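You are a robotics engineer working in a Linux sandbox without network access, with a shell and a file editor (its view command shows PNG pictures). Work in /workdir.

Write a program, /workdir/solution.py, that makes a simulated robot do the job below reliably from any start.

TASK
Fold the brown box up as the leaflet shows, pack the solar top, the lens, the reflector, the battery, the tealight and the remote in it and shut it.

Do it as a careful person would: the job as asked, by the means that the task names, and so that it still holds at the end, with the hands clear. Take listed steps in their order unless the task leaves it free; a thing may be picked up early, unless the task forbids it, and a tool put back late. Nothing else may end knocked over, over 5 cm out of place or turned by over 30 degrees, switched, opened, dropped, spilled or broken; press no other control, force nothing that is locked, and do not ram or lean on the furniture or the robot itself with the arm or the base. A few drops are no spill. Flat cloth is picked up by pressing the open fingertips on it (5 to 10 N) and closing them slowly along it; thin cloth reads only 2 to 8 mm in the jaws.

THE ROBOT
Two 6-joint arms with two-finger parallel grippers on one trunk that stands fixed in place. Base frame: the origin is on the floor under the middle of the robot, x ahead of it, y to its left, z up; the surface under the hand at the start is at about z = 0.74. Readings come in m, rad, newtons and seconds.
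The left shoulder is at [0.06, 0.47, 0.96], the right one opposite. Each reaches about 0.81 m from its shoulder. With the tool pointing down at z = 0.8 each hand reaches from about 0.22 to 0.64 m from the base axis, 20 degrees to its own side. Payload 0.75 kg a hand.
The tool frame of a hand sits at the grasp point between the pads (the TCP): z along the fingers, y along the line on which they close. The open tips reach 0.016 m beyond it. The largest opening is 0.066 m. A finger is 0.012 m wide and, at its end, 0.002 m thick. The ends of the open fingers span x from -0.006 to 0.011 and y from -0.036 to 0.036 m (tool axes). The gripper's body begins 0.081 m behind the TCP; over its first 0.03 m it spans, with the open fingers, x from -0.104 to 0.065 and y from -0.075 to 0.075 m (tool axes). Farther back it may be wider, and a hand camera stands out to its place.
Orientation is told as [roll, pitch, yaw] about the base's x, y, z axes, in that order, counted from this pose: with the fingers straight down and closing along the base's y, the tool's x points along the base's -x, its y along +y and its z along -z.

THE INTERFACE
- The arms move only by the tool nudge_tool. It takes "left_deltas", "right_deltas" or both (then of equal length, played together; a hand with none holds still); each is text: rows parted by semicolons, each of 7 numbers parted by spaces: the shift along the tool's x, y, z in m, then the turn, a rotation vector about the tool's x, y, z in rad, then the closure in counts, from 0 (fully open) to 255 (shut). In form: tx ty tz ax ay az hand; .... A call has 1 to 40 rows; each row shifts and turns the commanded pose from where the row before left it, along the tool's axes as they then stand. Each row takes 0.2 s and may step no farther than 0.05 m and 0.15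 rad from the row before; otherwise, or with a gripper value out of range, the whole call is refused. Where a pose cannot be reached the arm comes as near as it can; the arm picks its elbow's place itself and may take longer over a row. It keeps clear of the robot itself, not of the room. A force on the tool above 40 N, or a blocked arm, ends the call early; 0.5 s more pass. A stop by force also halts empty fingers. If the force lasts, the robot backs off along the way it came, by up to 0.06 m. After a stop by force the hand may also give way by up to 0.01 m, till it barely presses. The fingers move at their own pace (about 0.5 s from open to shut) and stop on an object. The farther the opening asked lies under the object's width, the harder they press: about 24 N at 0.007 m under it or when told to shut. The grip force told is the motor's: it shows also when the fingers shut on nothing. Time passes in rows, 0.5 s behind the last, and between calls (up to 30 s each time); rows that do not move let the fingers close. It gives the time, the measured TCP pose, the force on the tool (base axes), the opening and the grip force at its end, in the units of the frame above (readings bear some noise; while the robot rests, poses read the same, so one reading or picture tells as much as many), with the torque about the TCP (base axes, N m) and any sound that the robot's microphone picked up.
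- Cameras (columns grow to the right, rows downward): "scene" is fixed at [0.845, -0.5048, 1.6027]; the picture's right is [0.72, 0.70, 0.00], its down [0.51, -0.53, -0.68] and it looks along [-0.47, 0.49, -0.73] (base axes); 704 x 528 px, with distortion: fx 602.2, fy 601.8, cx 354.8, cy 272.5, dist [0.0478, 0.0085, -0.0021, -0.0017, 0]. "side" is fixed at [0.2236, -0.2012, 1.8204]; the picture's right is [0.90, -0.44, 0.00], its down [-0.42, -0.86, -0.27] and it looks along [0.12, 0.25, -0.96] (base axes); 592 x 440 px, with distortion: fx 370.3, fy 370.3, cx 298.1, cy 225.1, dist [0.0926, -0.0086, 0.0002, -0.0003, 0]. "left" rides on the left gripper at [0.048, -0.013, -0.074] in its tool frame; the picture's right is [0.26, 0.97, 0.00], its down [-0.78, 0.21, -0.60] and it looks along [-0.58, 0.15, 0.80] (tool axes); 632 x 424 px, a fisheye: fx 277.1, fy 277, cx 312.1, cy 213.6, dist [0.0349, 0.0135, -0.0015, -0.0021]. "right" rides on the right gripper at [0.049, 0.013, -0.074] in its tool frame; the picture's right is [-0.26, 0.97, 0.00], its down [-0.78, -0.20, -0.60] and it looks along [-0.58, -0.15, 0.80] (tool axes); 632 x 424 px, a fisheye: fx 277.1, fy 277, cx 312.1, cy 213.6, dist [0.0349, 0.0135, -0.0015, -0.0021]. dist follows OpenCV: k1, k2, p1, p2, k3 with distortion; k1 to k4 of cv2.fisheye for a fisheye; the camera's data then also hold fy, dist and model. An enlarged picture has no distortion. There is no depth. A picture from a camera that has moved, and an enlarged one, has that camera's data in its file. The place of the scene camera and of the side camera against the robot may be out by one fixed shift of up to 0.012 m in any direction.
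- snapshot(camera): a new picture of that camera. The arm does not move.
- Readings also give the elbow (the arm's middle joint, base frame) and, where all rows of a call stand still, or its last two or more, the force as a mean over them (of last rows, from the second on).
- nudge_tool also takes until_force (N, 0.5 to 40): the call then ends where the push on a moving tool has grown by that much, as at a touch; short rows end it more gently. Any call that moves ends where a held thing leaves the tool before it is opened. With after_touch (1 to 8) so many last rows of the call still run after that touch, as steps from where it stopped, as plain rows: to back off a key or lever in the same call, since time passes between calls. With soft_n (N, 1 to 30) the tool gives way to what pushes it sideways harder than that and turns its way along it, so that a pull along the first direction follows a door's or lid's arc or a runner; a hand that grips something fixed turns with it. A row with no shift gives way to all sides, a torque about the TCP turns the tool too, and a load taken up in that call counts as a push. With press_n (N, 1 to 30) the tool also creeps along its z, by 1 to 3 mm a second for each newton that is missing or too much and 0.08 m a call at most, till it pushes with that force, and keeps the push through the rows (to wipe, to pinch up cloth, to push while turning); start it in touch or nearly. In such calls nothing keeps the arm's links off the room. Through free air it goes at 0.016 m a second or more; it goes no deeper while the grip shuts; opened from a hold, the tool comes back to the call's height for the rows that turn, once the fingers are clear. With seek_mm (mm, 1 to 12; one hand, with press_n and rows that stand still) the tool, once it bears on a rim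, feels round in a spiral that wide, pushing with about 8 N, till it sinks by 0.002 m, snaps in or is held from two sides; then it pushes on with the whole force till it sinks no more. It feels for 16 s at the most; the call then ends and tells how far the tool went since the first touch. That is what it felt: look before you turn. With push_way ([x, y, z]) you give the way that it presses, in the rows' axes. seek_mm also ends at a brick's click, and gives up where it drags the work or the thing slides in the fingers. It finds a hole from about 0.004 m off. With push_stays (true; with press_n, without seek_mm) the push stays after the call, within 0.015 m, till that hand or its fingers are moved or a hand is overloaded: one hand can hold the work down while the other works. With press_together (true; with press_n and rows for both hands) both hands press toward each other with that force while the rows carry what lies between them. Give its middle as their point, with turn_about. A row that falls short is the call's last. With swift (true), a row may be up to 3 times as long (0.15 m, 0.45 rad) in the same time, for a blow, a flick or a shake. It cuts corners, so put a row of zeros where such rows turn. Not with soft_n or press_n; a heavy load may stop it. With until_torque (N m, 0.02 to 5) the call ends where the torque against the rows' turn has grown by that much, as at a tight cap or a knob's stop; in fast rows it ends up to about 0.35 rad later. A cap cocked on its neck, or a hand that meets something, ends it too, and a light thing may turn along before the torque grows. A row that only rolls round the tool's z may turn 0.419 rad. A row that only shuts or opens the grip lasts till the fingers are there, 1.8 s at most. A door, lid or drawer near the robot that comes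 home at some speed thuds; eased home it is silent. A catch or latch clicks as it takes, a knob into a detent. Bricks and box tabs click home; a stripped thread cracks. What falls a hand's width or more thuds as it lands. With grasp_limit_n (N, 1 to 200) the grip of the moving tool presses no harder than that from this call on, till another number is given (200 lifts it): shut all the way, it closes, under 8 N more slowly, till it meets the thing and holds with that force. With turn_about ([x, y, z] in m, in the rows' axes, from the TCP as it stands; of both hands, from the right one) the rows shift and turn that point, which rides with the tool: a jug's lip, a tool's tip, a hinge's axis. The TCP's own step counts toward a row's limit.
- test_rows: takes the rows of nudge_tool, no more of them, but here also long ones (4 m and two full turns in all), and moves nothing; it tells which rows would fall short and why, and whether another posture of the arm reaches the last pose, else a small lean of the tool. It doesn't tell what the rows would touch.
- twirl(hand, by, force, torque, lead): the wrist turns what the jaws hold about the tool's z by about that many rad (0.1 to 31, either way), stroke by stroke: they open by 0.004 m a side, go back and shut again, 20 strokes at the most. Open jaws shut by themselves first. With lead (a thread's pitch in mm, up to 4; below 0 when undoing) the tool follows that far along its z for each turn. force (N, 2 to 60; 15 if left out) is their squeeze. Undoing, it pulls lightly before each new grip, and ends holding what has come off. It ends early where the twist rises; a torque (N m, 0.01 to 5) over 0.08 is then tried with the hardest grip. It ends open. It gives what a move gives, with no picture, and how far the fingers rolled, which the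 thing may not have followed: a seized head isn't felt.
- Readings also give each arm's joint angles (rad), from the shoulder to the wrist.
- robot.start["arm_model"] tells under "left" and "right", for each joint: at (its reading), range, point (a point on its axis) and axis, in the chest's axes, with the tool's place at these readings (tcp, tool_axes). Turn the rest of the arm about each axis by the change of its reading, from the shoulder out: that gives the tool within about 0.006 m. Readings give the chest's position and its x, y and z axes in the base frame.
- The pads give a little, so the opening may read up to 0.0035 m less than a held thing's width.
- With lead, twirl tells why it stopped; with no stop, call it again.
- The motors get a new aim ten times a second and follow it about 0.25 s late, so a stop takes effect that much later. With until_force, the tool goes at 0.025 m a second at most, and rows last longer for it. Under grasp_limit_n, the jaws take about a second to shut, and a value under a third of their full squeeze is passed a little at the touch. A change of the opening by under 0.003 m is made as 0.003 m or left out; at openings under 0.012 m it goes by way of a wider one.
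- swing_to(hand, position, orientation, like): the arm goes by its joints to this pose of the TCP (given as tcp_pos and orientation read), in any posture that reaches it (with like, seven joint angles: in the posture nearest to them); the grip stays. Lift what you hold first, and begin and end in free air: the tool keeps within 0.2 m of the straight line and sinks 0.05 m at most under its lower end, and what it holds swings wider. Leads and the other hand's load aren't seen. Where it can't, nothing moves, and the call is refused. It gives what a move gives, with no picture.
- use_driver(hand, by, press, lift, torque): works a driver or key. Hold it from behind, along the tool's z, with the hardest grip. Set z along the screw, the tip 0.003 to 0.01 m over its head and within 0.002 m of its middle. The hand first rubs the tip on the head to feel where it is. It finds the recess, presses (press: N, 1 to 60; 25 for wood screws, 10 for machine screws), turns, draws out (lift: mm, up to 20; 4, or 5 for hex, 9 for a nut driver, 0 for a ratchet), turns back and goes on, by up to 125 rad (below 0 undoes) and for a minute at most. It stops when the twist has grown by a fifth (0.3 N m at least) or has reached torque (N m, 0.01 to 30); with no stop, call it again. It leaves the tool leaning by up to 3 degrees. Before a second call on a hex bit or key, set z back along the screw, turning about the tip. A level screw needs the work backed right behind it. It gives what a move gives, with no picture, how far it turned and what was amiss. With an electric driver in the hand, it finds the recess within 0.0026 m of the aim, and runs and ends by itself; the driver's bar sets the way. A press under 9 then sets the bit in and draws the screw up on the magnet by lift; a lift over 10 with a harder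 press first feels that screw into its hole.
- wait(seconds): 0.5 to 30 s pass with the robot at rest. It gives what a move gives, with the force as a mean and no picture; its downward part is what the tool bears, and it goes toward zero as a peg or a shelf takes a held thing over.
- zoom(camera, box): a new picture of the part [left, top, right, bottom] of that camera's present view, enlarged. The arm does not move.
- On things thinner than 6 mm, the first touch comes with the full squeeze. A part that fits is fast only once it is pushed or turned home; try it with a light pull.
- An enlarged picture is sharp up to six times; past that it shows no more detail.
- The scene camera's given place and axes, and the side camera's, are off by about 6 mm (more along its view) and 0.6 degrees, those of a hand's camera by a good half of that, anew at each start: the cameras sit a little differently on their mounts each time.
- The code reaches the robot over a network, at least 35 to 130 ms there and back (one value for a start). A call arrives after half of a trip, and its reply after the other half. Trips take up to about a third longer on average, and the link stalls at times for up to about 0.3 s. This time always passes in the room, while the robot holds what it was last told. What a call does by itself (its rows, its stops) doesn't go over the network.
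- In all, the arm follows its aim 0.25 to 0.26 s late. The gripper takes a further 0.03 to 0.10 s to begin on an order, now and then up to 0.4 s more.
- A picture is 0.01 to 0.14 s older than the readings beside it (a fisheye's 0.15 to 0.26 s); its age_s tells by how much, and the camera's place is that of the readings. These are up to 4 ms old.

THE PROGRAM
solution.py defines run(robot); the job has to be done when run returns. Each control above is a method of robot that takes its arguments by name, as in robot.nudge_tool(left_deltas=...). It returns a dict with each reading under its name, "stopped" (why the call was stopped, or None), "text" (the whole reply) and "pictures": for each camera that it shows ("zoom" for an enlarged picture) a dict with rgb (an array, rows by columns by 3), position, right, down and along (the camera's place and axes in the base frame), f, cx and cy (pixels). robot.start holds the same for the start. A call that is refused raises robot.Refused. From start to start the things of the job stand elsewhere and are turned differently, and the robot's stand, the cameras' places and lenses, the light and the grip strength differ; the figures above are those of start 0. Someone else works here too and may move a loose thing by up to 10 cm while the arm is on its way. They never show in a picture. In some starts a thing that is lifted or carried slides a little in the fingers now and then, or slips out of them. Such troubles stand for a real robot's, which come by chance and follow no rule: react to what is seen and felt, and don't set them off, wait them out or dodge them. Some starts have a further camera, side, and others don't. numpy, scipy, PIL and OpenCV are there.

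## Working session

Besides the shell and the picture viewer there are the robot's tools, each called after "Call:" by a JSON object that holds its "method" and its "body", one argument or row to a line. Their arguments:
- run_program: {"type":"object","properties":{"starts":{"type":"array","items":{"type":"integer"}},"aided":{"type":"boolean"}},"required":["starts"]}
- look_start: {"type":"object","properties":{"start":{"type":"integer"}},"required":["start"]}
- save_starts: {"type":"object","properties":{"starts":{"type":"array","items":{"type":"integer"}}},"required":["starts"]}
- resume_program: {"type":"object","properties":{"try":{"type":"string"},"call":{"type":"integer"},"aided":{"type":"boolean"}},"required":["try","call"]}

Start 0 reads:
clock: 0.0
left_tcp_pos: [0.3411, 0.2818, 1.0138]
left_orientation: [0.007, 0.011, 0.0]
left_ft_force: [-0.3, 0.4, 0.5]
left_ft_torque: [-0.03, 0.0, 0.0]
left_finger_gap: 0.066
left_finger_force: 0.0
left_joint angles: [0.588, -0.047, 0.0, 1.782, 0.002, 1.421, 0.588]
left_elbow: [0.097, 0.4449, 1.2629]
right_tcp_pos: [0.2876, -0.0017, 0.9879]
right_orientation: [-0.014, 0.007, 0.005]
right_ft_force: [0.2, 0.1, 0.5]
right_ft_torque: [-0.03, 0.01, 0.0]
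right_finger_gap: 0.066
right_finger_force: 0.1
right_joint angles: [1.119, 0.628, 0.0, 0.878, 0.002, 1.653, 1.112]
right_elbow: [0.1582, -0.268, 1.1679]
chest position: [0.0002, 0.0002, 0.9599]
chest axes: [[1.0, 0.0, 0.0], [0.0, 1.0, 0.0], [0.0, 0.0, 1.0]]
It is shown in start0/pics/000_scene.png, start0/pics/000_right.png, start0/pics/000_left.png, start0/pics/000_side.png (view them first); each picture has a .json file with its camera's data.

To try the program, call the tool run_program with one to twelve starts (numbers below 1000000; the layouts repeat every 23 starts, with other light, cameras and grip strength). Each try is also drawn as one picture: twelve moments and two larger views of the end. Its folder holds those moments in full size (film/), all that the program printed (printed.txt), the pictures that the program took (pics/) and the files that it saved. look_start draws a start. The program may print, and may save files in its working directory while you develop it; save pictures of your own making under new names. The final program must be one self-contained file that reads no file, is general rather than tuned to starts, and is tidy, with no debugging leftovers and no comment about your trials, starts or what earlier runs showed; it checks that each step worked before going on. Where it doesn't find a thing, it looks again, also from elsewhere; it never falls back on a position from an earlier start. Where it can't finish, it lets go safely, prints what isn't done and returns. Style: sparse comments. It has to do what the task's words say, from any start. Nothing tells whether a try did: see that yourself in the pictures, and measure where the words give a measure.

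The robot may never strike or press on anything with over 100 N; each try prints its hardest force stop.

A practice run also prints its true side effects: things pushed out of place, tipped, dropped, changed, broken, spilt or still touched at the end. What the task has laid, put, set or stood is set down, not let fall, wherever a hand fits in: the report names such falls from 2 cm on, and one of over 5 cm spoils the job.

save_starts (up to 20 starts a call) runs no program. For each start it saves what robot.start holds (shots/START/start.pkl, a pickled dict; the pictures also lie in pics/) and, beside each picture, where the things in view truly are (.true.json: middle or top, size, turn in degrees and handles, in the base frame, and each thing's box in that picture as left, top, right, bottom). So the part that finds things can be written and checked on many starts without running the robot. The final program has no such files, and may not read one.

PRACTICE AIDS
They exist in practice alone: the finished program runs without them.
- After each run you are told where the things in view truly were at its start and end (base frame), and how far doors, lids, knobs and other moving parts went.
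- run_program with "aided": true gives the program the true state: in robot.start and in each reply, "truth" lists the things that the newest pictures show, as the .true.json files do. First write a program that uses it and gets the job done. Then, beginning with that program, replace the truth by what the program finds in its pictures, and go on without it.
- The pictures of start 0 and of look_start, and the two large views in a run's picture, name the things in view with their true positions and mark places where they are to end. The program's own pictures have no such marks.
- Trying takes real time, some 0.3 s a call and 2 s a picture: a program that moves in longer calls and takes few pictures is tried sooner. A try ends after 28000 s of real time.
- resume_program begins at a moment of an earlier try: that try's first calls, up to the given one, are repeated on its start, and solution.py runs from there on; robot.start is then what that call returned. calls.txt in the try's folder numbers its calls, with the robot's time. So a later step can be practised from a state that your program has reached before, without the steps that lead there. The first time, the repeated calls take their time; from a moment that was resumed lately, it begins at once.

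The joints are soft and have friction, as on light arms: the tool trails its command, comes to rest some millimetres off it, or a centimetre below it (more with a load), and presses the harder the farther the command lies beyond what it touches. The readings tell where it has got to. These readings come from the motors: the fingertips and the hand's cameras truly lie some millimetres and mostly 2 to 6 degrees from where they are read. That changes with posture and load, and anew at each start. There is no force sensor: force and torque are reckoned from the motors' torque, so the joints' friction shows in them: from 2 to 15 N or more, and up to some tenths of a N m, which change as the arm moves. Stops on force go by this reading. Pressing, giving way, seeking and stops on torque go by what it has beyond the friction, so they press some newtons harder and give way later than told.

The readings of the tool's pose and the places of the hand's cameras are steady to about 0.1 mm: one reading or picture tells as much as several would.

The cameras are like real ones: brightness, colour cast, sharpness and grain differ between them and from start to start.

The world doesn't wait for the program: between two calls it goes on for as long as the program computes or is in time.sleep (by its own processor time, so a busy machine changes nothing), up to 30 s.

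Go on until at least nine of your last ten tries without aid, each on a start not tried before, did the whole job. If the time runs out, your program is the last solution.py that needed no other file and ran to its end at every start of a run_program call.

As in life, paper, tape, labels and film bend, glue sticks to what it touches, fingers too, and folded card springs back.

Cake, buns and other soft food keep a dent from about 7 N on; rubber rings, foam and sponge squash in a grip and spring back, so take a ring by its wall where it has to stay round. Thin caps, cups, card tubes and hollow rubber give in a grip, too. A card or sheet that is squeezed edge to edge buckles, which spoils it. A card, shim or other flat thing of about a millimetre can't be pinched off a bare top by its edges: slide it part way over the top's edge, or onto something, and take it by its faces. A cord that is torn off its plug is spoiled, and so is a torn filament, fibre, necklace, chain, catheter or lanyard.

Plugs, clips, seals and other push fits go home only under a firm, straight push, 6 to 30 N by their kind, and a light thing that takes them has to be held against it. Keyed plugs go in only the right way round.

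```bash
cd /workdir; ls -laR . | head -60; nproc; free -g; python3 -c "import numpy, scipy, cv2, PIL; print(numpy.__version__, scipy.__version__, cv2.__version__, PIL.__version__)"; python3 --version
```

```text
.:
total 16
drwxr-xr-x  4 agent agent 4096 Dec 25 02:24 .
drwxr-xr-x 22 root  root  4096 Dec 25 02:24 ..
drwxr-xr-x  2 agent agent 4096 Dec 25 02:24 pics
drwxr-xr-x  3 agent agent 4096 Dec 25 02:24 start0

./pics:
total 8
drwxr-xr-x 2 agent agent 4096 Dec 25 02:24 .
drwxr-xr-x 4 agent agent 4096 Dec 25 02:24 ..

./start0:
total 12
drwxr-xr-x 3 agent agent 4096 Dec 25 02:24 .
drwxr-xr-x 4 agent agent 4096 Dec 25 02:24 ..
drwxr-xr-x 2 agent agent 4096 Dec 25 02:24 pics

./start0/pics:
total 1604
drwxr-xr-x 2 agent agent   4096 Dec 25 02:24 .
drwxr-xr-x 3 agent agent   4096 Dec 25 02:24 ..
-rw-r--r-- 1 agent agent    273 Jan  1  1970 000_left.json
-rw-r--r-- 1 agent agent 417232 Jan  1  1970 000_left.png
-rw-r--r-- 1 agent agent    276 Jan  1  1970 000_right.json
-rw-r--r-- 1 agent agent 313959 Jan  1  1970 000_right.png
-rw-r--r-- 1 agent agent    275 Jan  1  1970 000_scene.json
-rw-r--r-- 1 agent agent 497441 Jan  1  1970 000_scene.png
-rw-r--r-- 1 agent agent    275 Jan  1  1970 000_side.json
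-rw-r--r-- 1 agent agent 384538 Jan  1  1970 000_side.png
2
               total        used        free      shared  buff/cache   available
Mem:               3           0           3           0           0           3
Swap:              0           0           0
2.3.5 1.16.1 4.12.0 12.3.0
Python 3.13.15
```

View /workdir/start0/pics/000_scene.png

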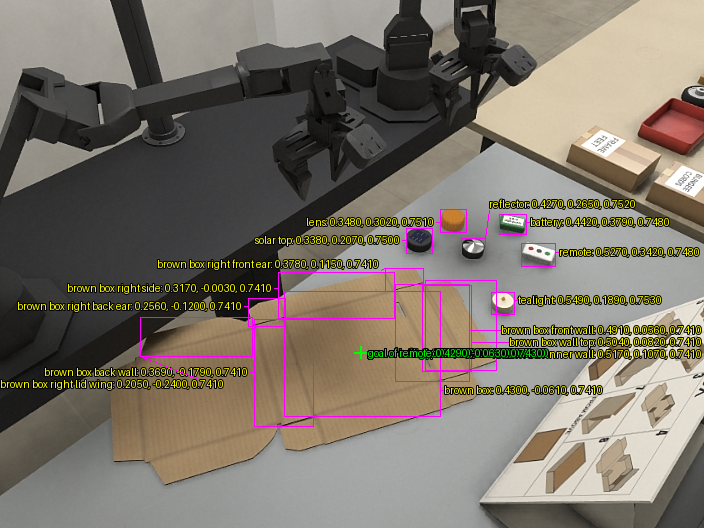

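View /workdir/start0/pics/000_side.png

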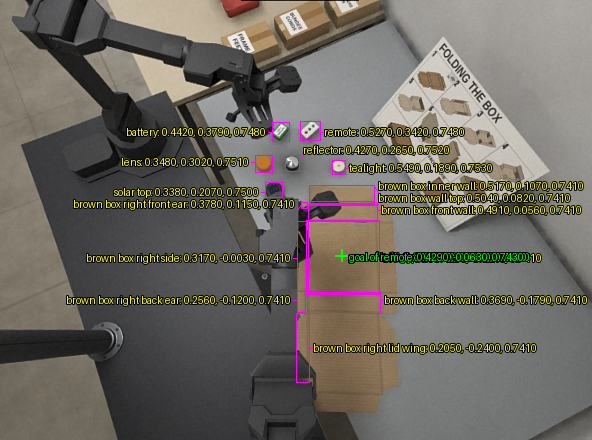

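View /workdir/start0/pics/000_left.png

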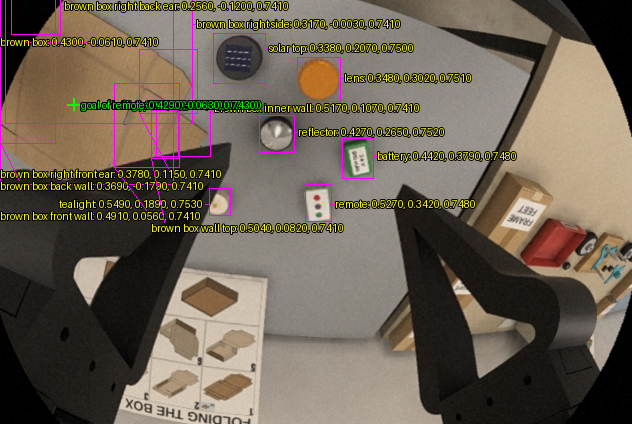

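View /workdir/start0/pics/000_right.png

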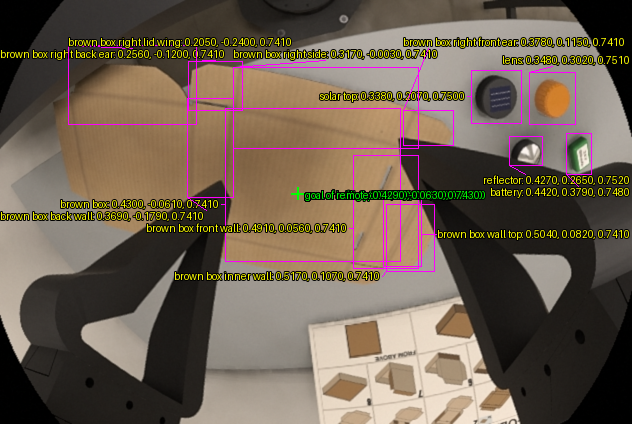

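Call:
{"method": "save_starts", "body": {
  "starts": [0,1,2,3,4,5,6,7,8,9,10,11,12,13,14,15,16,17,18,19]
}}

```text
shots/0: start.pkl, pics/000_scene.true.json, pics/000_right.true.json, pics/000_left.true.json, pics/000_side.true.json
shots/1: start.pkl, pics/000_scene.true.json, pics/000_right.true.json, pics/000_left.true.json, pics/000_side.true.json
shots/2: start.pkl, pics/000_scene.true.json, pics/000_right.true.json, pics/000_left.true.json, pics/000_side.true.json
shots/3: start.pkl, pics/000_scene.true.json, pics/000_right.true.json, pics/000_left.true.json, pics/000_side.true.json
shots/4: start.pkl, pics/000_scene.true.json, pics/000_right.true.json, pics/000_left.true.json, pics/000_side.true.json
shots/5: start.pkl, pics/000_scene.true.json, pics/000_right.true.json, pics/000_left.true.json, pics/000_side.true.json
shots/6: start.pkl, pics/000_scene.true.json, pics/000_right.true.json, pics/000_left.true.json, pics/000_side.true.json
shots/7: start.pkl, pics/000_scene.true.json, pics/000_right.true.json, pics/000_left.true.json, pics/000_side.true.json
shots/8: start.pkl, pics/000_scene.true.json, pics/000_right.true.json, pics/000_left.true.json, pics/000_side.true.json
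shots/9: start.pkl, pics/000_scene.true.json, pics/000_right.true.json, pics/000_left.true.json, pics/000_side.true.json
shots/10: start.pkl, pics/000_scene.true.json, pics/000_right.true.json, pics/000_left.true.json, pics/000_side.true.json
shots/11: start.pkl, pics/000_scene.true.json, pics/000_right.true.json, pics/000_left.true.json, pics/000_side.true.json
shots/12: start.pkl, pics/000_scene.true.json, pics/000_right.true.json, pics/000_left.true.json, pics/000_side.true.json
shots/13: start.pkl, pics/000_scene.true.json, pics/000_right.true.json, pics/000_left.true.json, pics/000_side.true.json
shots/14: start.pkl, pics/000_scene.true.json, pics/000_right.true.json, pics/000_left.true.json, pics/000_side.true.json
shots/15: start.pkl, pics/000_scene.true.json, pics/000_right.true.json, pics/000_left.true.json, pics/000_side.true.json
shots/16: start.pkl, pics/000_scene.true.json, pics/000_right.true.json, pics/000_left.true.json, pics/000_side.true.json
shots/17: start.pkl, pics/000_scene.true.json, pics/000_right.true.json, pics/000_left.true.json, pics/000_side.true.json
shots/18: start.pkl, pics/000_scene.true.json, pics/000_right.true.json, pics/000_left.true.json, pics/000_side.true.json
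shots/19: start.pkl, pics/000_scene.true.json, pics/000_right.true.json, pics/000_left.true.json, pics/000_side.true.json
```

```bash
cd /workdir; cat start0/pics/*.json; echo; ls -R shots | head -40; ls pics
```

```text
{"position": [0.2937, 0.2683, 1.0874], "right": [-0.2546, 0.967, 0.009], "down": [0.7825, 0.2004, 0.5896], "along": [0.5683, 0.1572, -0.8077], "f": 277.1, "cx": 312.1, "cy": 213.6, "fy": 277.0, "dist": [0.0349, 0.0135, -0.0015, -0.0021], "model": "fisheye", "age_s": 0.188}{"position": [0.2393, 0.0117, 1.0625], "right": [0.251, 0.9678, -0.0156], "down": [0.7812, -0.1931, 0.5937], "along": [0.5715, -0.1612, -0.8045], "f": 277.1, "cx": 312.1, "cy": 213.6, "fy": 277.0, "dist": [0.0349, 0.0135, -0.0015, -0.0021], "model": "fisheye", "age_s": 0.196}{"position": [0.845, -0.5048, 1.6027], "right": [0.7173, 0.6967, 0.0], "down": [0.5102, -0.5253, -0.681], "along": [-0.4745, 0.4885, -0.7323], "f": 602.2, "cx": 354.8, "cy": 272.5, "fy": 601.8, "dist": [0.0478, 0.0085, -0.0021, -0.0017, 0], "model": "radial", "age_s": 0.038}{"position": [0.2236, -0.2012, 1.8204], "right": [0.899, -0.4379, 0.0], "down": [-0.421, -0.8644, -0.2748], "along": [0.1203, 0.247, -0.9615], "f": 370.3, "cx": 298.1, "cy": 225.1, "fy": 370.3, "dist": [0.0926, -0.0086, 0.0002, -0.0003, 0], "model": "radial", "age_s": 0.019}
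shots:
0
1
10
11
12
13
14
15
16
17
18
19
2
3
4
5
6
7
8
9

shots/0:
pics
start.pkl

shots/0/pics:
000_left.json
000_left.png
000_left.true.json
000_right.json
000_right.png
000_right.true.json
000_scene.json
000_scene.png
000_scene.true.json
000_side.json
000_side.png
000_side.true.json
```

Call:
{"method": "save_starts", "body": {
  "starts": [20,21,22]
}}

```text
shots/20: start.pkl, pics/000_scene.true.json, pics/000_right.true.json, pics/000_left.true.json, pics/000_side.true.json
shots/21: start.pkl, pics/000_scene.true.json, pics/000_right.true.json, pics/000_left.true.json, pics/000_side.true.json
shots/22: start.pkl, pics/000_scene.true.json, pics/000_right.true.json, pics/000_left.true.json, pics/000_side.true.json
```

```bash
cd /workdir; python3 - <<'E'
import pickle, json
s=pickle.load(open('shots/0/start.pkl','rb'))
for k,v in s.items():
    if k=='pictures':
        for c,p in v.items():
            print(c,{a:(b.shape if a=='rgb' else b) for a,b in p.items()})
    else: print(k,':',v)
print(open('shots/0/pics/000_scene.true.json').read())
E
```

```text
stopped : None
text : clock: 0.0
left_tcp_pos: [0.3411, 0.2818, 1.0138]
left_orientation: [0.007, 0.011, 0.0]
left_ft_force: [-0.3, 0.4, 0.5]
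left_ft_torque: [-0.03, 0.0, 0.0]
left_finger_gap: 0.066
left_finger_force: 0.0
left_joint angles: [0.588, -0.047, 0.0, 1.782, 0.002, 1.421, 0.588]
left_elbow: [0.097, 0.4449, 1.2629]
right_tcp_pos: [0.2876, -0.0017, 0.9879]
right_orientation: [-0.014, 0.007, 0.005]
right_ft_force: [0.2, 0.1, 0.5]
right_ft_torque: [-0.03, 0.01, 0.0]
right_finger_gap: 0.066
right_finger_force: 0.1
right_joint angles: [1.119, 0.628, 0.0, 0.878, 0.002, 1.653, 1.112]
right_elbow: [0.1582, -0.268, 1.1679]
chest position: [0.0002, 0.0002, 0.9599]
chest axes: [[1.0, 0.0, 0.0], [0.0, 1.0, 0.0], [0.0, 0.0, 1.0]]
clock : 0.0
left_tcp_pos : [0.3411, 0.2818, 1.0138]
left_orientation : [0.007, 0.011, 0.0]
left_ft_force : [-0.3, 0.4, 0.5]
left_ft_torque : [-0.03, 0.0, 0.0]
left_finger_gap : 0.066
left_finger_force : 0.0
left_joint angles : [0.588, -0.047, 0.0, 1.782, 0.002, 1.421, 0.588]
left_elbow : [0.097, 0.4449, 1.2629]
right_tcp_pos : [0.2876, -0.0017, 0.9879]
right_orientation : [-0.014, 0.007, 0.005]
right_ft_force : [0.2, 0.1, 0.5]
right_ft_torque : [-0.03, 0.01, 0.0]
right_finger_gap : 0.066
right_finger_force : 0.1
right_joint angles : [1.119, 0.628, 0.0, 0.878, 0.002, 1.653, 1.112]
right_elbow : [0.1582, -0.268, 1.1679]
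chest position : [0.0002, 0.0002, 0.9599]
chest axes : [[1.0, 0.0, 0.0], [0.0, 1.0, 0.0], [0.0, 0.0, 1.0]]
scene {'position': array([ 0.845 , -0.5048,  1.6027]), 'right': array([0.7173, 0.6967, 0.    ]), 'down': array([ 0.5102, -0.5253, -0.681 ]), 'along': array([-0.4745,  0.4885, -0.7323]), 'f': 602.2, 'cx': 354.8, 'cy': 272.5, 'fy': 601.8, 'dist': array([ 0.0478,  0.0085, -0.0021, -0.0017,  0.    ]), 'model': 'radial', 'age_s': 0.038, 'rgb': (528, 704, 3)}
right {'position': array([0.2393, 0.0117, 1.0625]), 'right': array([ 0.251 ,  0.9678, -0.0156]), 'down': array([ 0.7812, -0.1931,  0.5937]), 'along': array([ 0.5715, -0.1612, -0.8045]), 'f': 277.1, 'cx': 312.1, 'cy': 213.6, 'fy': 277.0, 'dist': array([ 0.0349,  0.0135, -0.0015, -0.0021]), 'model': 'fisheye', 'age_s': 0.196, 'rgb': (424, 632, 3)}
left {'position': array([0.2937, 0.2683, 1.0874]), 'right': array([-0.2546,  0.967 ,  0.009 ]), 'down': array([0.7825, 0.2004, 0.5896]), 'along': array([ 0.5683,  0.1572, -0.8077]), 'f': 277.1, 'cx': 312.1, 'cy': 213.6, 'fy': 277.0, 'dist': array([ 0.0349,  0.0135, -0.0015, -0.0021]), 'model': 'fisheye', 'age_s': 0.188, 'rgb': (424, 632, 3)}
side {'position': array([ 0.2236, -0.2012,  1.8204]), 'right': array([ 0.899 , -0.4379,  0.    ]), 'down': array([-0.421 , -0.8644, -0.2748]), 'along': array([ 0.1203,  0.247 , -0.9615]), 'f': 370.3, 'cx': 298.1, 'cy': 225.1, 'fy': 370.3, 'dist': array([ 0.0926, -0.0086,  0.0002, -0.0003,  0.    ]), 'model': 'radial', 'age_s': 0.019, 'rgb': (440, 592, 3)}
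arm_model : {'left': {'at': [0.58905, -0.048, 0.0, 1.78198, 0.00105, 1.42122, 0.58748], 'range': [[-3.05433, 3.05433], [-1.81514, 1.22173], [0.0, 0.0], [0.03491, 3.10669], [-3.05433, 3.05433], [-1.8326, 2.19911], [-3.05433, 3.05433]], 'point': [[0.06, 0.47, -0.048], [0.06, 0.47, 0.0], [0.06, 0.47, 0.0], [0.0975, 0.445, 0.3025], [0.2616, 0.3353, 0.27], [0.3436, 0.2805, 0.2538], [0.3424, 0.2812, 0.149]], 'axis': [[0.0, 0.0, -1.0], [0.5555, 0.8315, 0.0], [0.0, 0.0, 0.0], [0.5555, 0.8315, 0.0], [-0.8205, 0.5481, 0.1625], [0.5554, 0.8316, -0.001], [0.0119, -0.0068, 0.9999]], 'slides': [False, False, False, False, False, False, False], 'tcp': [0.3413, 0.2819, 0.054], 'tool_axes': [[-0.9999, 0.0006, 0.0111], [0.0006, 1.0, 0.0068], [-0.0111, 0.0068, -0.9999]]}, 'right': {'at': [1.11806, 0.62745, 0.0, 0.8779, 0.0014, 1.65248, 1.11125], 'range': [[-3.05433, 3.05433], [-1.81514, 1.22173], [0.0, 0.0], [0.03491, 3.10669], [-3.05433, 3.05433], [-1.8326, 2.19911], [-3.05433, 3.05433]], 'point': [[0.06, -0.47, -0.0481], [0.06, -0.47, 0.0], [0.06, -0.47, 0.0], [0.1581, -0.2683, 0.2079], [0.2455, -0.0888, 0.221], [0.2891, 0.0009, 0.2275], [0.2882, -0.0006, 0.1228]], 'axis': [[0.0, 0.0, 1.0], [-0.8992, 0.4375, 0.0], [0.0, 0.0, 0.0], [-0.8992, 0.4375, 0.0], [0.4366, 0.8973, 0.0653], [-0.8993, 0.4374, 0.0014], [-0.0084, -0.0141, -0.9999]], 'slides': [False, False, False, False, False, False, False], 'tcp': [0.2875, -0.0019, 0.0278], 'tool_axes': [[-1.0, -0.0061, 0.0077], [-0.0062, 0.9999, -0.0141], [-0.0076, -0.0141, -0.9999]]}}
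{"time_s": 0.0, "things": [{"name": "brown box", "centre": [0.43, -0.061, 0.741], "size": [0.203, 0.213, 0.003], "yaw": 153.0, "tilt": 0, "foot_top_z": [0.74, 0.743], "box": [284, 291, 440, 416]}, {"name": "solar top", "centre": [0.338, 0.207, 0.75], "size": [0.052, 0.052, 0.02], "yaw": 3.0, "tilt": 0, "foot_top_z": [0.74, 0.76], "box": [406, 228, 432, 253]}, {"name": "brown box inside", "top": [0.429, -0.063, 0.743], "size": [0.176, 0.176], "yaw": 153.0}, {"name": "lens", "centre": [0.348, 0.302, 0.751], "size": [0.051, 0.051, 0.022], "yaw": -2.0, "tilt": 0, "foot_top_z": [0.74, 0.762], "box": [440, 209, 466, 232]}, {"name": "reflector", "centre": [0.427, 0.265, 0.752], "size": [0.044, 0.044, 0.025], "yaw": -17.0, "tilt": 0, "foot_top_z": [0.74, 0.765], "box": [461, 238, 485, 259]}, {"name": "battery", "centre": [0.442, 0.379, 0.748], "size": [0.052, 0.034, 0.017], "yaw": 27.0, "tilt": 0, "foot_top_z": [0.74, 0.757], "box": [499, 214, 526, 234]}, {"name": "tealight", "centre": [0.549, 0.189, 0.753], "size": [0.038, 0.038, 0.026], "yaw": -6.0, "tilt": 0, "foot_top_z": [0.74, 0.766], "box": [491, 292, 514, 314]}, {"name": "remote", "centre": [0.527, 0.342, 0.748], "size": [0.058, 0.034, 0.016], "yaw": 18.0, "tilt": 0, "foot_top_z": [0.74, 0.756], "box": [521, 243, 555, 266]}, {"name": "brown box right side", "centre": [0.317, -0.003, 0.741], "moves": "turns", "axis": [0.46, 0.89, 0.0], "pivot": [0.34, -0.015, 0.741], "now": 0.0, "shut_open": [90.0, 0.0], "box": [278, 272, 394, 318]}, {"name": "brown box right back ear", "centre": [0.256, -0.12, 0.741], "handles": [[0.25, -0.141, 0.741]], "moves": "turns", "axis": [-0.89, 0.46, 0.0], "pivot": [0.269, -0.094, 0.741], "now": 0.0, "shut_open": [90.0, 0.0], "box": [248, 298, 285, 326]}, {"name": "brown box right front ear", "centre":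 [0.378, 0.115, 0.741], "handles": [[0.393, 0.133, 0.741]], "moves": "turns", "axis": [0.89, -0.46, 0.0], "pivot": [0.364, 0.089, 0.741], "now": -0.0, "shut_open": [90.0, 0.0], "box": [385, 268, 423, 291]}, {"name": "brown box back wall", "centre": [0.369, -0.179, 0.741], "moves": "turns", "axis": [-0.89, 0.46, 0.0], "pivot": [0.381, -0.156, 0.741], "now": -0.0, "shut_open": [90.0, 0.0], "box": [254, 319, 313, 426]}, {"name": "brown box front wall", "centre": [0.491, 0.056, 0.741], "moves": "turns", "axis": [0.89, -0.46, 0.0], "pivot": [0.479, 0.033, 0.741], "now": -0.0, "shut_open": [90.0, 0.0], "box": [395, 284, 469, 381]}, {"name": "brown box wall top", "centre": [0.504, 0.082, 0.741], "moves": "turns", "axis": [0.89, -0.46, 0.0], "pivot": [0.503, 0.078, 0.741], "now": -0.0, "shut_open": [90.0, 0.0], "box": [422, 285, 471, 371]}, {"name": "brown box right lid wing", "centre": [0.205, -0.24, 0.741], "handles": [[0.186, -0.244, 0.741]], "moves": "turns", "axis": [0.46, 0.89, 0.0], "pivot": [0.224, -0.247, 0.741], "now": 0.0, "shut_open": [90.0, 0.0], "box": [140, 317, 252, 356]}, {"name": "brown box inner wall", "centre": [0.517, 0.107, 0.741], "handles": [[0.525, 0.122, 0.741]], "moves": "turns", "axis": [0.89, -0.46, 0.0], "pivot": [0.506, 0.084, 0.741], "now": 0.0, "shut_open": [90.0, 0.0], "box": [425, 280, 496, 370]}]}
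```

```bash
cd /workdir; python3 - <<'E'
import pickle, json, glob
import numpy as np
from PIL import Image
for i in range(23):
    s=pickle.load(open(f'shots/{i}/start.pkl','rb'))
    th={}
    for f in glob.glob(f'shots/{i}/pics/*.true.json'):
        for t in json.load(open(f))['things']:
            th[t['name']]=t
    b=th['brown box']
    print(i, list(s['pictures']), b['centre'], b['size'], b['yaw'], 'L',s['left_tcp_pos'],'R',s['right_tcp_pos'], s['chest position'])
    print('    ', {n:(th[n]['centre'][:2],th[n]['yaw']) for n in th if not n.startswith('brown')})
names=set()
for f in glob.glob('shots/*/pics/*.true.json'):
    for t in json.load(open(f))['things']: names.add(t['name'])
print(names)
ims=[Image.open(f'shots/{i}/pics/000_scene.png') for i in range(23)]
print([im.size for im in ims])
for k in range(2):
    W=Image.new('RGB',(4*480,3*360))
    for j,im in enumerate(ims[k*12:(k+1)*12]):
        W.paste(im.resize((480,360)),((j%4)*480,(j//4)*360))
    W.save(f'/tmp/m{k}.png')
E
```

```text
0 ['scene', 'right', 'left', 'side'] [0.43, -0.061, 0.741] [0.203, 0.213, 0.003] 153.0 L [0.3411, 0.2818, 1.0138] R [0.2876, -0.0017, 0.9879] [0.0002, 0.0002, 0.9599]
     {'solar top': ([0.338, 0.207], 3.0), 'lens': ([0.348, 0.302], -2.0), 'reflector': ([0.427, 0.265], -17.0), 'battery': ([0.442, 0.379], 27.0), 'tealight': ([0.549, 0.189], -6.0), 'remote': ([0.527, 0.342], 18.0)}
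1 ['scene', 'right', 'left', 'side'] [0.404, -0.033, 0.741] [0.203, 0.213, 0.003] 162.0 L [0.348, 0.327, 1.0214] R [0.288, -0.0228, 1.0626] [0.0002, 0.0, 0.9601]
     {'solar top': ([0.32, 0.233], -7.0), 'lens': ([0.318, 0.318], 26.0), 'reflector': ([0.452, 0.25], 11.0), 'battery': ([0.46, 0.328], 43.0), 'tealight': ([0.58, 0.251], 3.0), 'remote': ([0.56, 0.304], 3.0)}
2 ['scene', 'right', 'left', 'side'] [0.413, -0.043, 0.741] [0.203, 0.213, 0.003] 154.0 L [0.4087, 0.4187, 0.9767] R [0.2879, -0.0092, 0.9976] [0.0001, -0.0001, 0.9598]
     {'solar top': ([0.316, 0.235], -12.0), 'lens': ([0.386, 0.327], -12.0), 'reflector': ([0.482, 0.218], -16.0), 'battery': ([0.477, 0.318], 11.0), 'tealight': ([0.582, 0.234], 1.0), 'remote': ([0.608, 0.325], 36.0), 'stock carton': ([0.485, 0.645], -91.0)}
3 ['scene', 'right', 'left', 'side'] [0.403, -0.064, 0.741] [0.203, 0.213, 0.003] -177.0 L [0.3701, 0.3494, 1.0197] R [0.2881, -0.0213, 1.0608] [-0.0001, -0.0001, 0.96]
     {'solar top': ([0.312, 0.228], -22.0), 'lens': ([0.35, 0.311], 19.0), 'reflector': ([0.471, 0.265], -4.0), 'battery': ([0.436, 0.352], -3.0), 'tealight': ([0.536, 0.235], -18.0), 'remote': ([0.564, 0.397], 53.0)}
4 ['scene', 'right', 'left', 'side'] [0.381, -0.029, 0.741] [0.203, 0.213, 0.003] 173.0 L [0.3456, 0.2964, 0.9879] R [0.3517, -0.0226, 0.9874] [0.0001, 0.0, 0.96]
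     {'solar top': ([0.349, 0.234], -2.0), 'lens': ([0.334, 0.333], 40.0), 'reflector': ([0.468, 0.237], -1.0), 'battery': ([0.45, 0.347], -2.0), 'tealight': ([0.568, 0.197], 24.0), 'remote': ([0.603, 0.297], 49.0)}
5 ['scene', 'right', 'left', 'side'] [0.388, -0.116, 0.741] [0.203, 0.213, 0.003] 167.0 L [0.4381, 0.35, 0.9718] R [0.2884, 0.0023, 1.0407] [0.0002, 0.0001, 0.9599]
     {'solar top': ([0.323, 0.207], 24.0), 'lens': ([0.356, 0.328], -28.0), 'reflector': ([0.426, 0.242], 21.0), 'battery': ([0.451, 0.31], 18.0), 'tealight': ([0.53, 0.269], 23.0), 'remote': ([0.484, 0.376], 19.0), 'stock carton': ([0.485, 0.645], -91.0)}
6 ['scene', 'right', 'left', 'side'] [0.434, -0.053, 0.741] [0.203, 0.213, 0.003] -154.0 L [0.3992, 0.3434, 1.0584] R [0.2883, 0.0067, 1.0357] [0.0, 0.0, 0.96]
     {'solar top': ([0.353, 0.225], 29.0), 'lens': ([0.348, 0.354], 23.0), 'reflector': ([0.466, 0.218], 12.0), 'battery': ([0.453, 0.402], 21.0), 'tealight': ([0.535, 0.268], -5.0), 'remote': ([0.545, 0.345], 27.0)}
7 ['scene', 'right', 'left', 'side'] [0.462, -0.051, 0.741] [0.203, 0.213, 0.003] -179.0 L [0.3917, 0.3093, 0.9898] R [0.2881, 0.0112, 1.0353] [-0.0001, 0.0001, 0.9601]
     {'solar top': ([0.328, 0.237], 12.0), 'lens': ([0.311, 0.319], 13.0), 'reflector': ([0.423, 0.219], 0.0), 'battery': ([0.46, 0.361], 7.0), 'tealight': ([0.532, 0.234], 45.0), 'remote': ([0.632, 0.242], 14.0)}
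8 ['scene', 'right', 'left', 'side'] [0.41, -0.03, 0.741] [0.203, 0.213, 0.003] 165.0 L [0.2815, 0.3918, 1.0562] R [0.2855, 0.0366, 0.9431] [-0.0, -0.0001, 0.96]
     {'solar top': ([0.28, 0.269], -10.0), 'lens': ([0.265, 0.374], -22.0), 'reflector': ([0.406, 0.276], -12.0), 'battery': ([0.393, 0.367], -7.0), 'tealight': ([0.562, 0.226], -6.0), 'remote': ([0.5, 0.35], -16.0)}
9 ['scene', 'right', 'left', 'side'] [0.409, -0.054, 0.741] [0.203, 0.213, 0.003] 161.0 L [0.3514, 0.3993, 1.0736] R [0.2874, 0.0059, 0.9433] [-0.0001, -0.0001, 0.9599]
     {'solar top': ([0.319, 0.25], 31.0), 'lens': ([0.34, 0.389], -17.0), 'reflector': ([0.54, 0.197], 15.0), 'battery': ([0.459, 0.392], -10.0), 'tealight': ([0.477, 0.296], 32.0), 'remote': ([0.587, 0.371], -4.0)}
10 ['scene', 'right', 'left', 'side'] [0.476, -0.044, 0.741] [0.203, 0.213, 0.003] -173.0 L [0.3056, 0.3529, 1.0152] R [0.2872, 0.0021, 0.9436] [-0.0, -0.0001, 0.96]
     {'solar top': ([0.329, 0.22], -15.0), 'lens': ([0.376, 0.339], 28.0), 'reflector': ([0.475, 0.254], -21.0), 'battery': ([0.469, 0.335], -1.0), 'tealight': ([0.591, 0.251], 26.0), 'remote': ([0.552, 0.328], -13.0)}
11 ['scene', 'right', 'left', 'side'] [0.449, -0.04, 0.741] [0.203, 0.213, 0.003] -160.0 L [0.373, 0.3658, 1.0717] R [0.2889, -0.0025, 1.0629] [0.0001, -0.0001, 0.9599]
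     {'solar top': ([0.374, 0.242], 1.0), 'lens': ([0.371, 0.324], 13.0), 'reflector': ([0.459, 0.262], -3.0), 'battery': ([0.444, 0.36], -7.0), 'tealight': ([0.564, 0.19], -6.0), 'remote': ([0.562, 0.337], -11.0)}
12 ['scene', 'right', 'left', 'side'] [0.426, -0.06, 0.741] [0.203, 0.213, 0.003] -170.0 L [0.425, 0.3647, 1.0113] R [0.2866, -0.0313, 1.0474] [0.0001, -0.0, 0.9599]
     {'solar top': ([0.374, 0.211], 6.0), 'lens': ([0.293, 0.24], 7.0), 'reflector': ([0.479, 0.223], -28.0), 'battery': ([0.452, 0.295], 18.0), 'tealight': ([0.547, 0.243], -6.0), 'remote': ([0.644, 0.225], 11.0), 'stock carton': ([0.485, 0.645], -91.0)}
13 ['scene', 'right', 'left', 'side'] [0.434, -0.043, 0.741] [0.203, 0.213, 0.003] -156.0 L [0.2986, 0.3787, 1.0468] R [0.2866, 0.0289, 0.9794] [-0.0001, -0.0001, 0.9601]
     {'solar top': ([0.34, 0.212], 16.0), 'lens': ([0.308, 0.296], -15.0), 'reflector': ([0.447, 0.241], 12.0), 'battery': ([0.435, 0.347], 5.0), 'tealight': ([0.541, 0.195], 31.0), 'remote': ([0.514, 0.377], -11.0)}
14 ['scene', 'right', 'left', 'side'] [0.416, -0.064, 0.741] [0.203, 0.213, 0.003] 174.0 L [0.3213, 0.3603, 1.0368] R [0.2874, 0.0166, 0.9434] [0.0, 0.0, 0.96]
     {'solar top': ([0.357, 0.218], -3.0), 'lens': ([0.341, 0.322], -23.0), 'reflector': ([0.449, 0.211], -23.0), 'battery': ([0.442, 0.337], 18.0), 'tealight': ([0.519, 0.215], 7.0), 'remote': ([0.642, 0.23], -4.0)}
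15 ['scene', 'right', 'left', 'side'] [0.478, 0.006, 0.741] [0.203, 0.213, 0.003] 165.0 L [0.3198, 0.37, 1.0605] R [0.3509, -0.0299, 0.9884] [0.0, 0.0001, 0.9599]
     {'solar top': ([0.34, 0.224], -26.0), 'lens': ([0.344, 0.304], 9.0), 'reflector': ([0.421, 0.277], 16.0), 'battery': ([0.445, 0.345], 6.0), 'tealight': ([0.522, 0.266], -15.0), 'remote': ([0.535, 0.35], 33.0)}
16 ['scene', 'right', 'left', 'side'] [0.466, -0.024, 0.741] [0.203, 0.213, 0.003] 172.0 L [0.3202, 0.4795, 1.0165] R [0.2829, 0.0537, 0.9427] [0.0003, -0.0, 0.9599]
     {'solar top': ([0.293, 0.24], -34.0), 'lens': ([0.26, 0.328], -10.0), 'reflector': ([0.415, 0.322], -10.0), 'battery': ([0.406, 0.404], 17.0), 'tealight': ([0.53, 0.291], 41.0), 'remote': ([0.521, 0.371], -7.0), 'stock carton': ([0.435, 0.695], -91.0)}
17 ['scene', 'right', 'left', 'side'] [0.39, -0.06, 0.741] [0.203, 0.213, 0.003] -154.0 L [0.369, 0.4693, 1.0209] R [0.2872, 0.0199, 0.9432] [-0.0001, -0.0001, 0.9599]
     {'solar top': ([0.317, 0.252], -1.0), 'lens': ([0.291, 0.403], -30.0), 'reflector': ([0.481, 0.204], -30.0), 'battery': ([0.4, 0.375], -4.0), 'tealight': ([0.468, 0.363], -13.0), 'remote': ([0.555, 0.349], -1.0)}
18 ['scene', 'right', 'left', 'side'] [0.394, -0.047, 0.741] [0.203, 0.213, 0.003] -164.0 L [0.3712, 0.3876, 1.0585] R [0.3512, -0.0317, 0.9969] [0.0001, -0.0002, 0.9601]
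     {'solar top': ([0.32, 0.232], 19.0), 'lens': ([0.349, 0.335], 10.0), 'reflector': ([0.436, 0.27], -8.0), 'battery': ([0.455, 0.358], -16.0), 'tealight': ([0.568, 0.214], 12.0), 'remote': ([0.509, 0.286], -9.0)}
19 ['scene', 'right', 'left', 'side'] [0.385, -0.004, 0.741] [0.203, 0.213, 0.003] 150.0 L [0.3457, 0.4713, 1.0087] R [0.2872, 0.0129, 0.9434] [-0.0001, 0.0, 0.9599]
     {'solar top': ([0.267, 0.247], 6.0), 'lens': ([0.28, 0.361], 3.0), 'reflector': ([0.354, 0.29], 27.0), 'battery': ([0.398, 0.394], -16.0), 'tealight': ([0.509, 0.231], 15.0), 'remote': ([0.483, 0.357], 11.0)}
20 ['scene', 'right', 'left', 'side'] [0.433, -0.095, 0.741] [0.203, 0.213, 0.003] 167.0 L [0.3878, 0.4098, 0.9972] R [0.2875, 0.0009, 0.9434] [-0.0001, 0.0, 0.9598]
     {'solar top': ([0.335, 0.221], 26.0), 'lens': ([0.365, 0.314], 1.0), 'reflector': ([0.485, 0.199], 24.0), 'battery': ([0.445, 0.293], -27.0), 'tealight': ([0.559, 0.229], 34.0), 'remote': ([0.471, 0.384], 10.0), 'stock carton': ([0.485, 0.645], -91.0)}
21 ['scene', 'right', 'left', 'side'] [0.412, -0.072, 0.741] [0.203, 0.213, 0.003] -167.0 L [0.3664, 0.3251, 1.013] R [0.2875, -0.014, 0.9442] [-0.0, -0.0001, 0.96]
     {'solar top': ([0.313, 0.221], 11.0), 'lens': ([0.338, 0.363], 26.0), 'reflector': ([0.406, 0.254], 40.0), 'battery': ([0.443, 0.38], 11.0), 'tealight': ([0.555, 0.27], 35.0), 'remote': ([0.528, 0.387], 20.0)}
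22 ['scene', 'right', 'left', 'side'] [0.4, -0.038, 0.741] [0.203, 0.213, 0.003] 157.0 L [0.2951, 0.3528, 1.0373] R [0.2868, 0.02, 0.9765] [-0.0, 0.0001, 0.9601]
     {'solar top': ([0.334, 0.222], 29.0), 'lens': ([0.371, 0.37], 21.0), 'reflector': ([0.466, 0.24], 1.0), 'battery': ([0.459, 0.325], -17.0), 'tealight': ([0.596, 0.247], 20.0), 'remote': ([0.552, 0.358], -2.0)}
{'brown box right side', 'brown box right lid wing', 'battery', 'reflector', 'brown box left front ear', 'brown box left back ear', 'tealight', 'brown box right front ear', 'solar top', 'brown box wall top', 'remote', 'stock carton', 'lens', 'brown box lid', 'brown box right back ear', 'brown box inner wall', 'brown box front wall', 'brown box inside', 'brown box back wall', 'brown box', 'brown box left side'}
[(704, 528), (704, 528), (704, 528), (704, 528), (704, 528), (704, 528), (704, 528), (704, 528), (704, 528), (704, 528), (704, 528), (704, 528), (704, 528), (704, 528), (704, 528), (704, 528), (704, 528), (704, 528), (704, 528), (704, 528), (704, 528), (704, 528), (704, 528)]
```

View /tmp/m0.png

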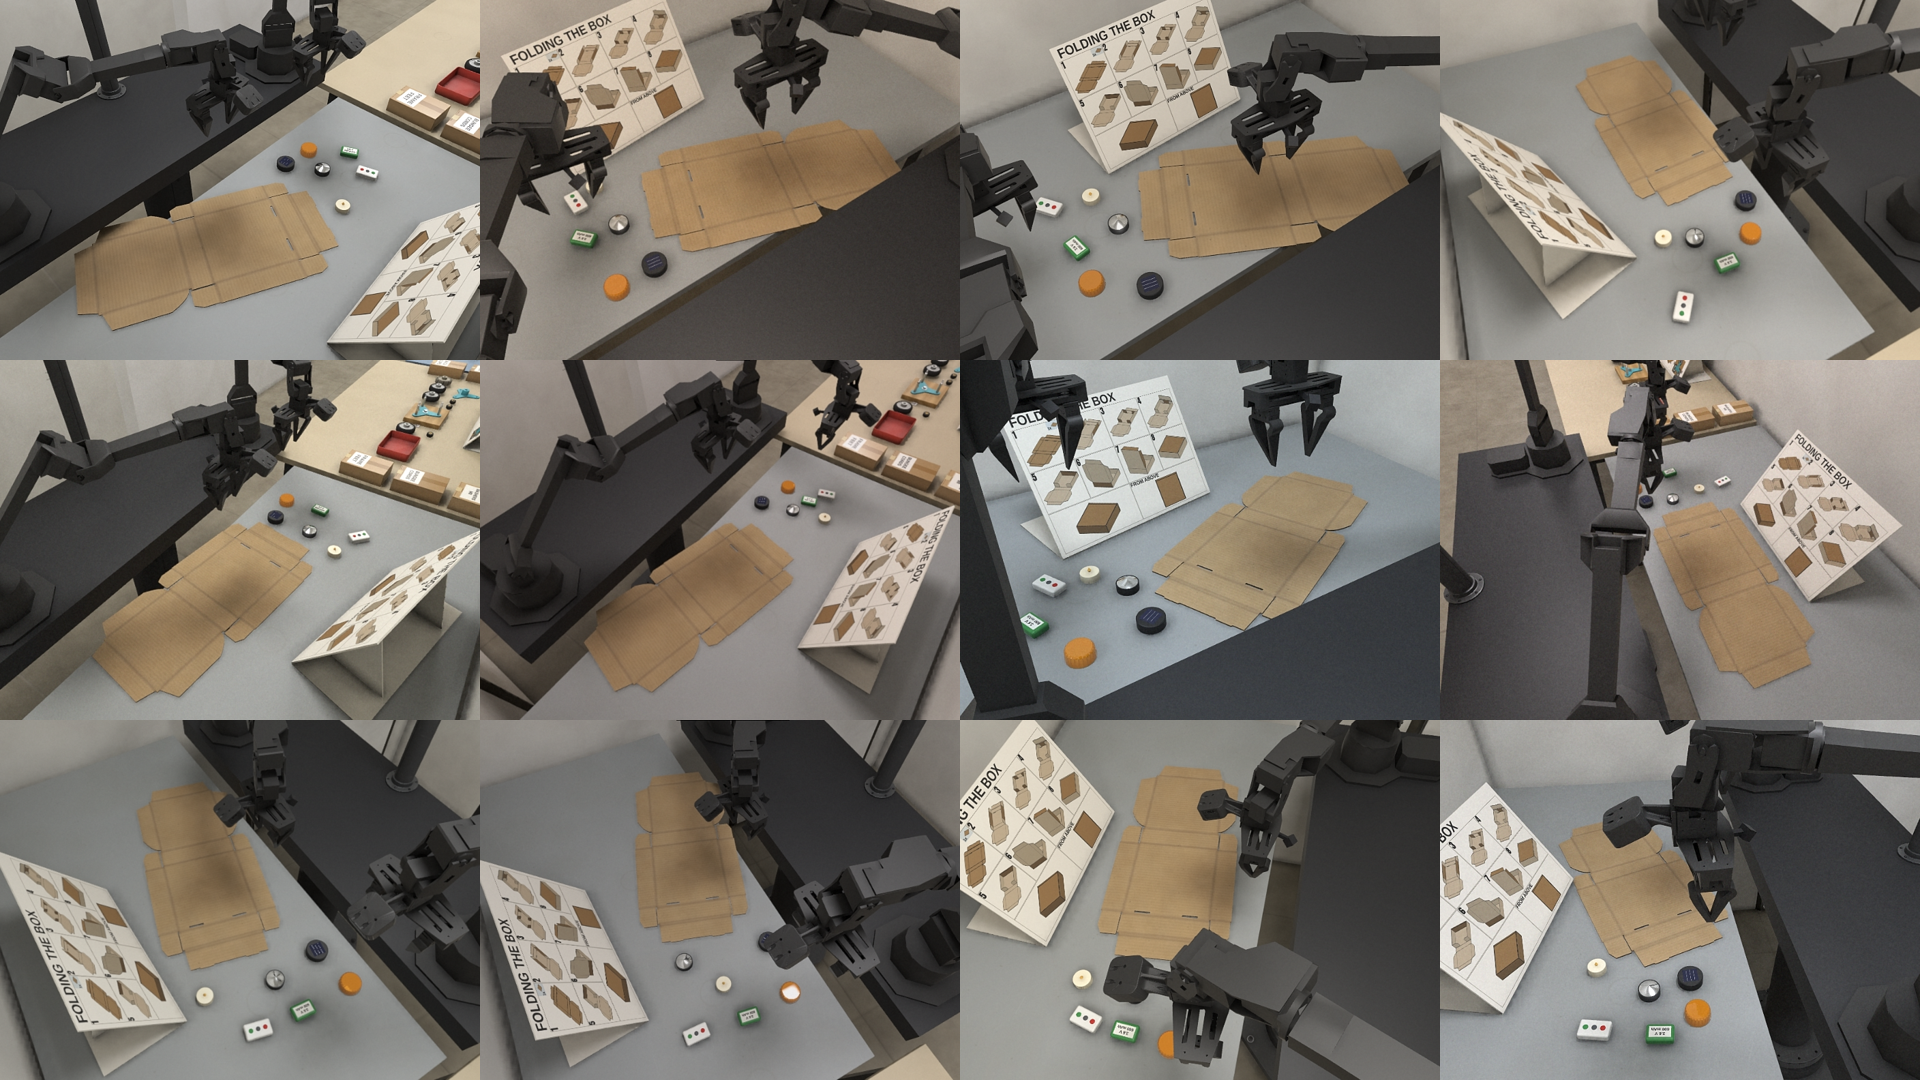

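View /tmp/m1.png

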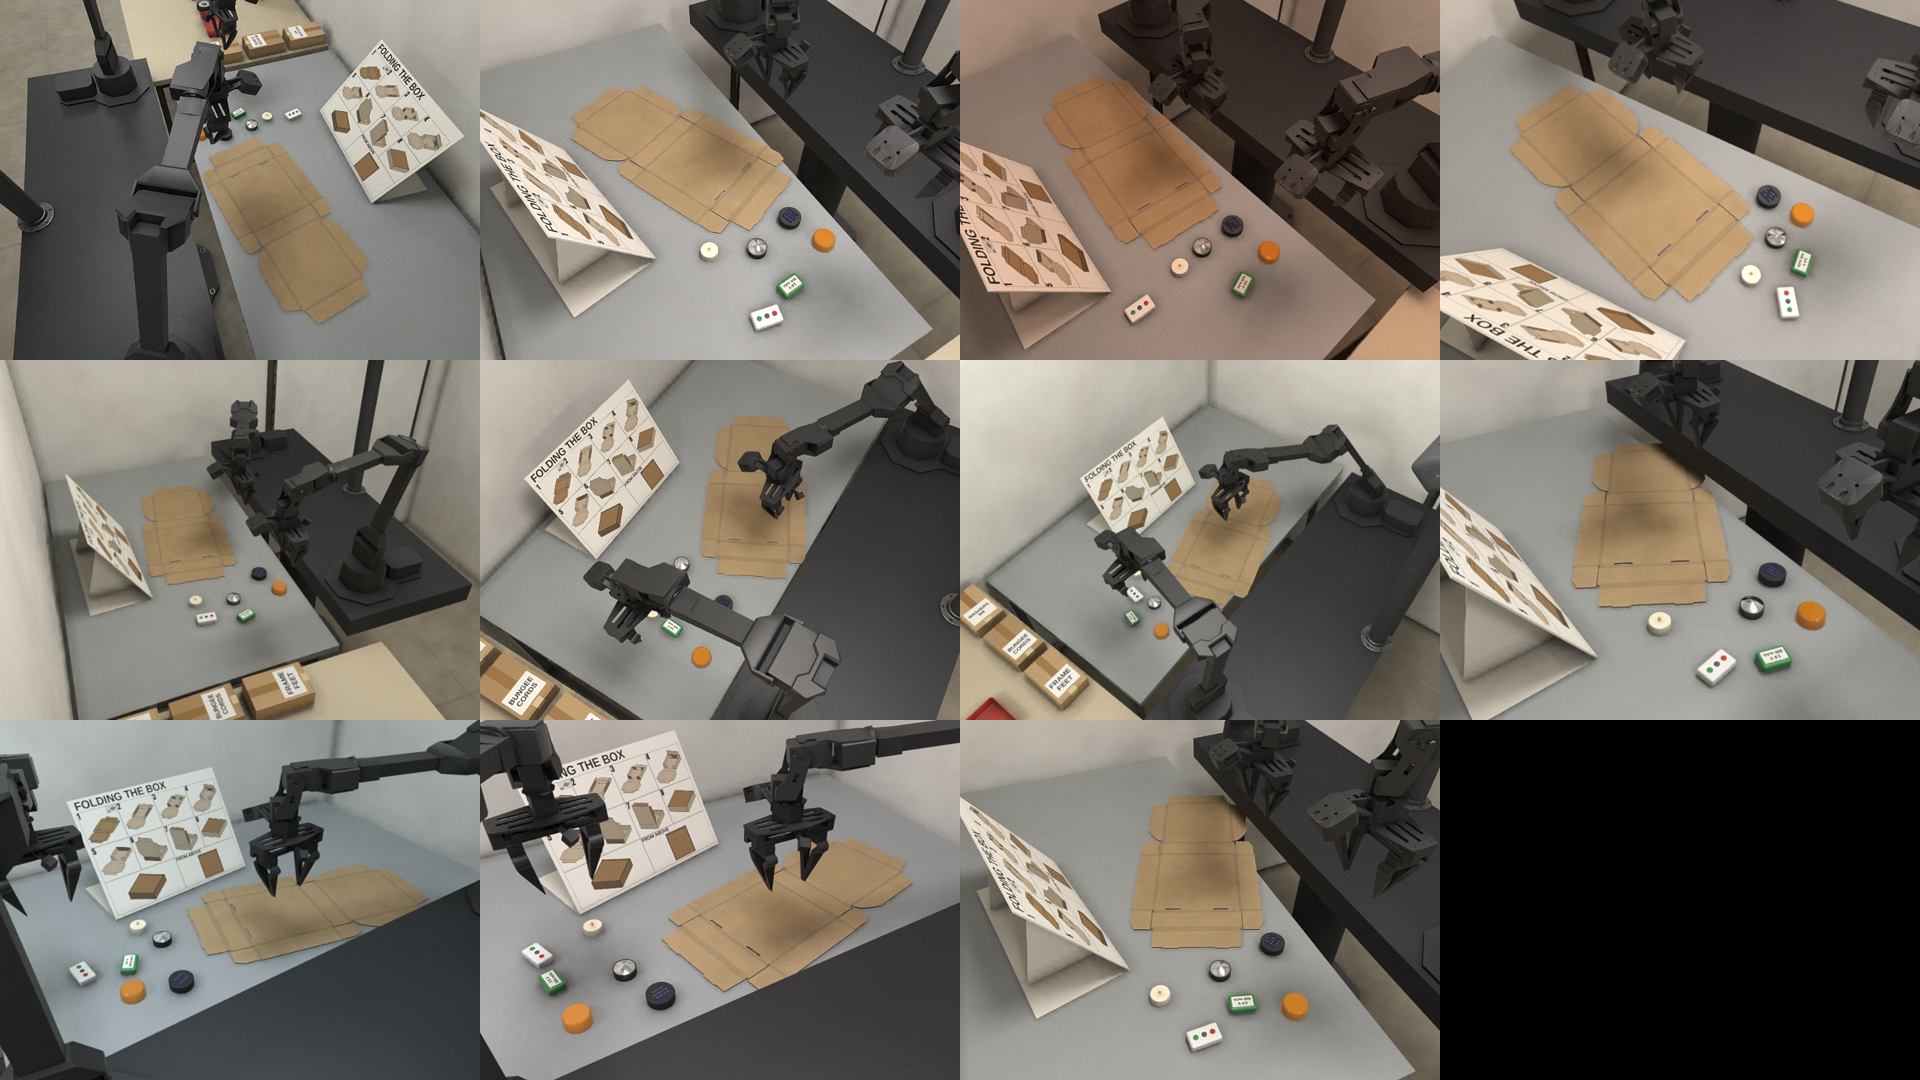

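```bash
cd /workdir; cat > solution.py <<'E'
import numpy as np, json
from PIL import Image
def run(robot):
    print([m for m in dir(robot) if not m.startswith('_')])
    print(robot.start.keys())
    print(json.dumps(robot.start.get('truth')))
    for i,b in enumerate([[60,20,380,260],[70,60,190,150],[150,45,270,135],[230,30,350,120],[100,120,220,210],[190,100,310,190],[250,80,370,170],[140,170,260,260],[250,140,370,230]]):
        r=robot.zoom(camera='scene',box=b)
        p=r['pictures']['zoom']
        print({k:(v.shape if k=='rgb' else v) for k,v in p.items()})
        Image.fromarray(p['rgb']).save(f'z{i}.png')
    print(r.keys()); print(r['text'])
E
python3 -c "
from PIL import Image
Image.open('shots/2/pics/000_scene.png').resize((1408,1056),Image.LANCZOS).save('/tmp/a.png')"
```

```text
(no output)
```

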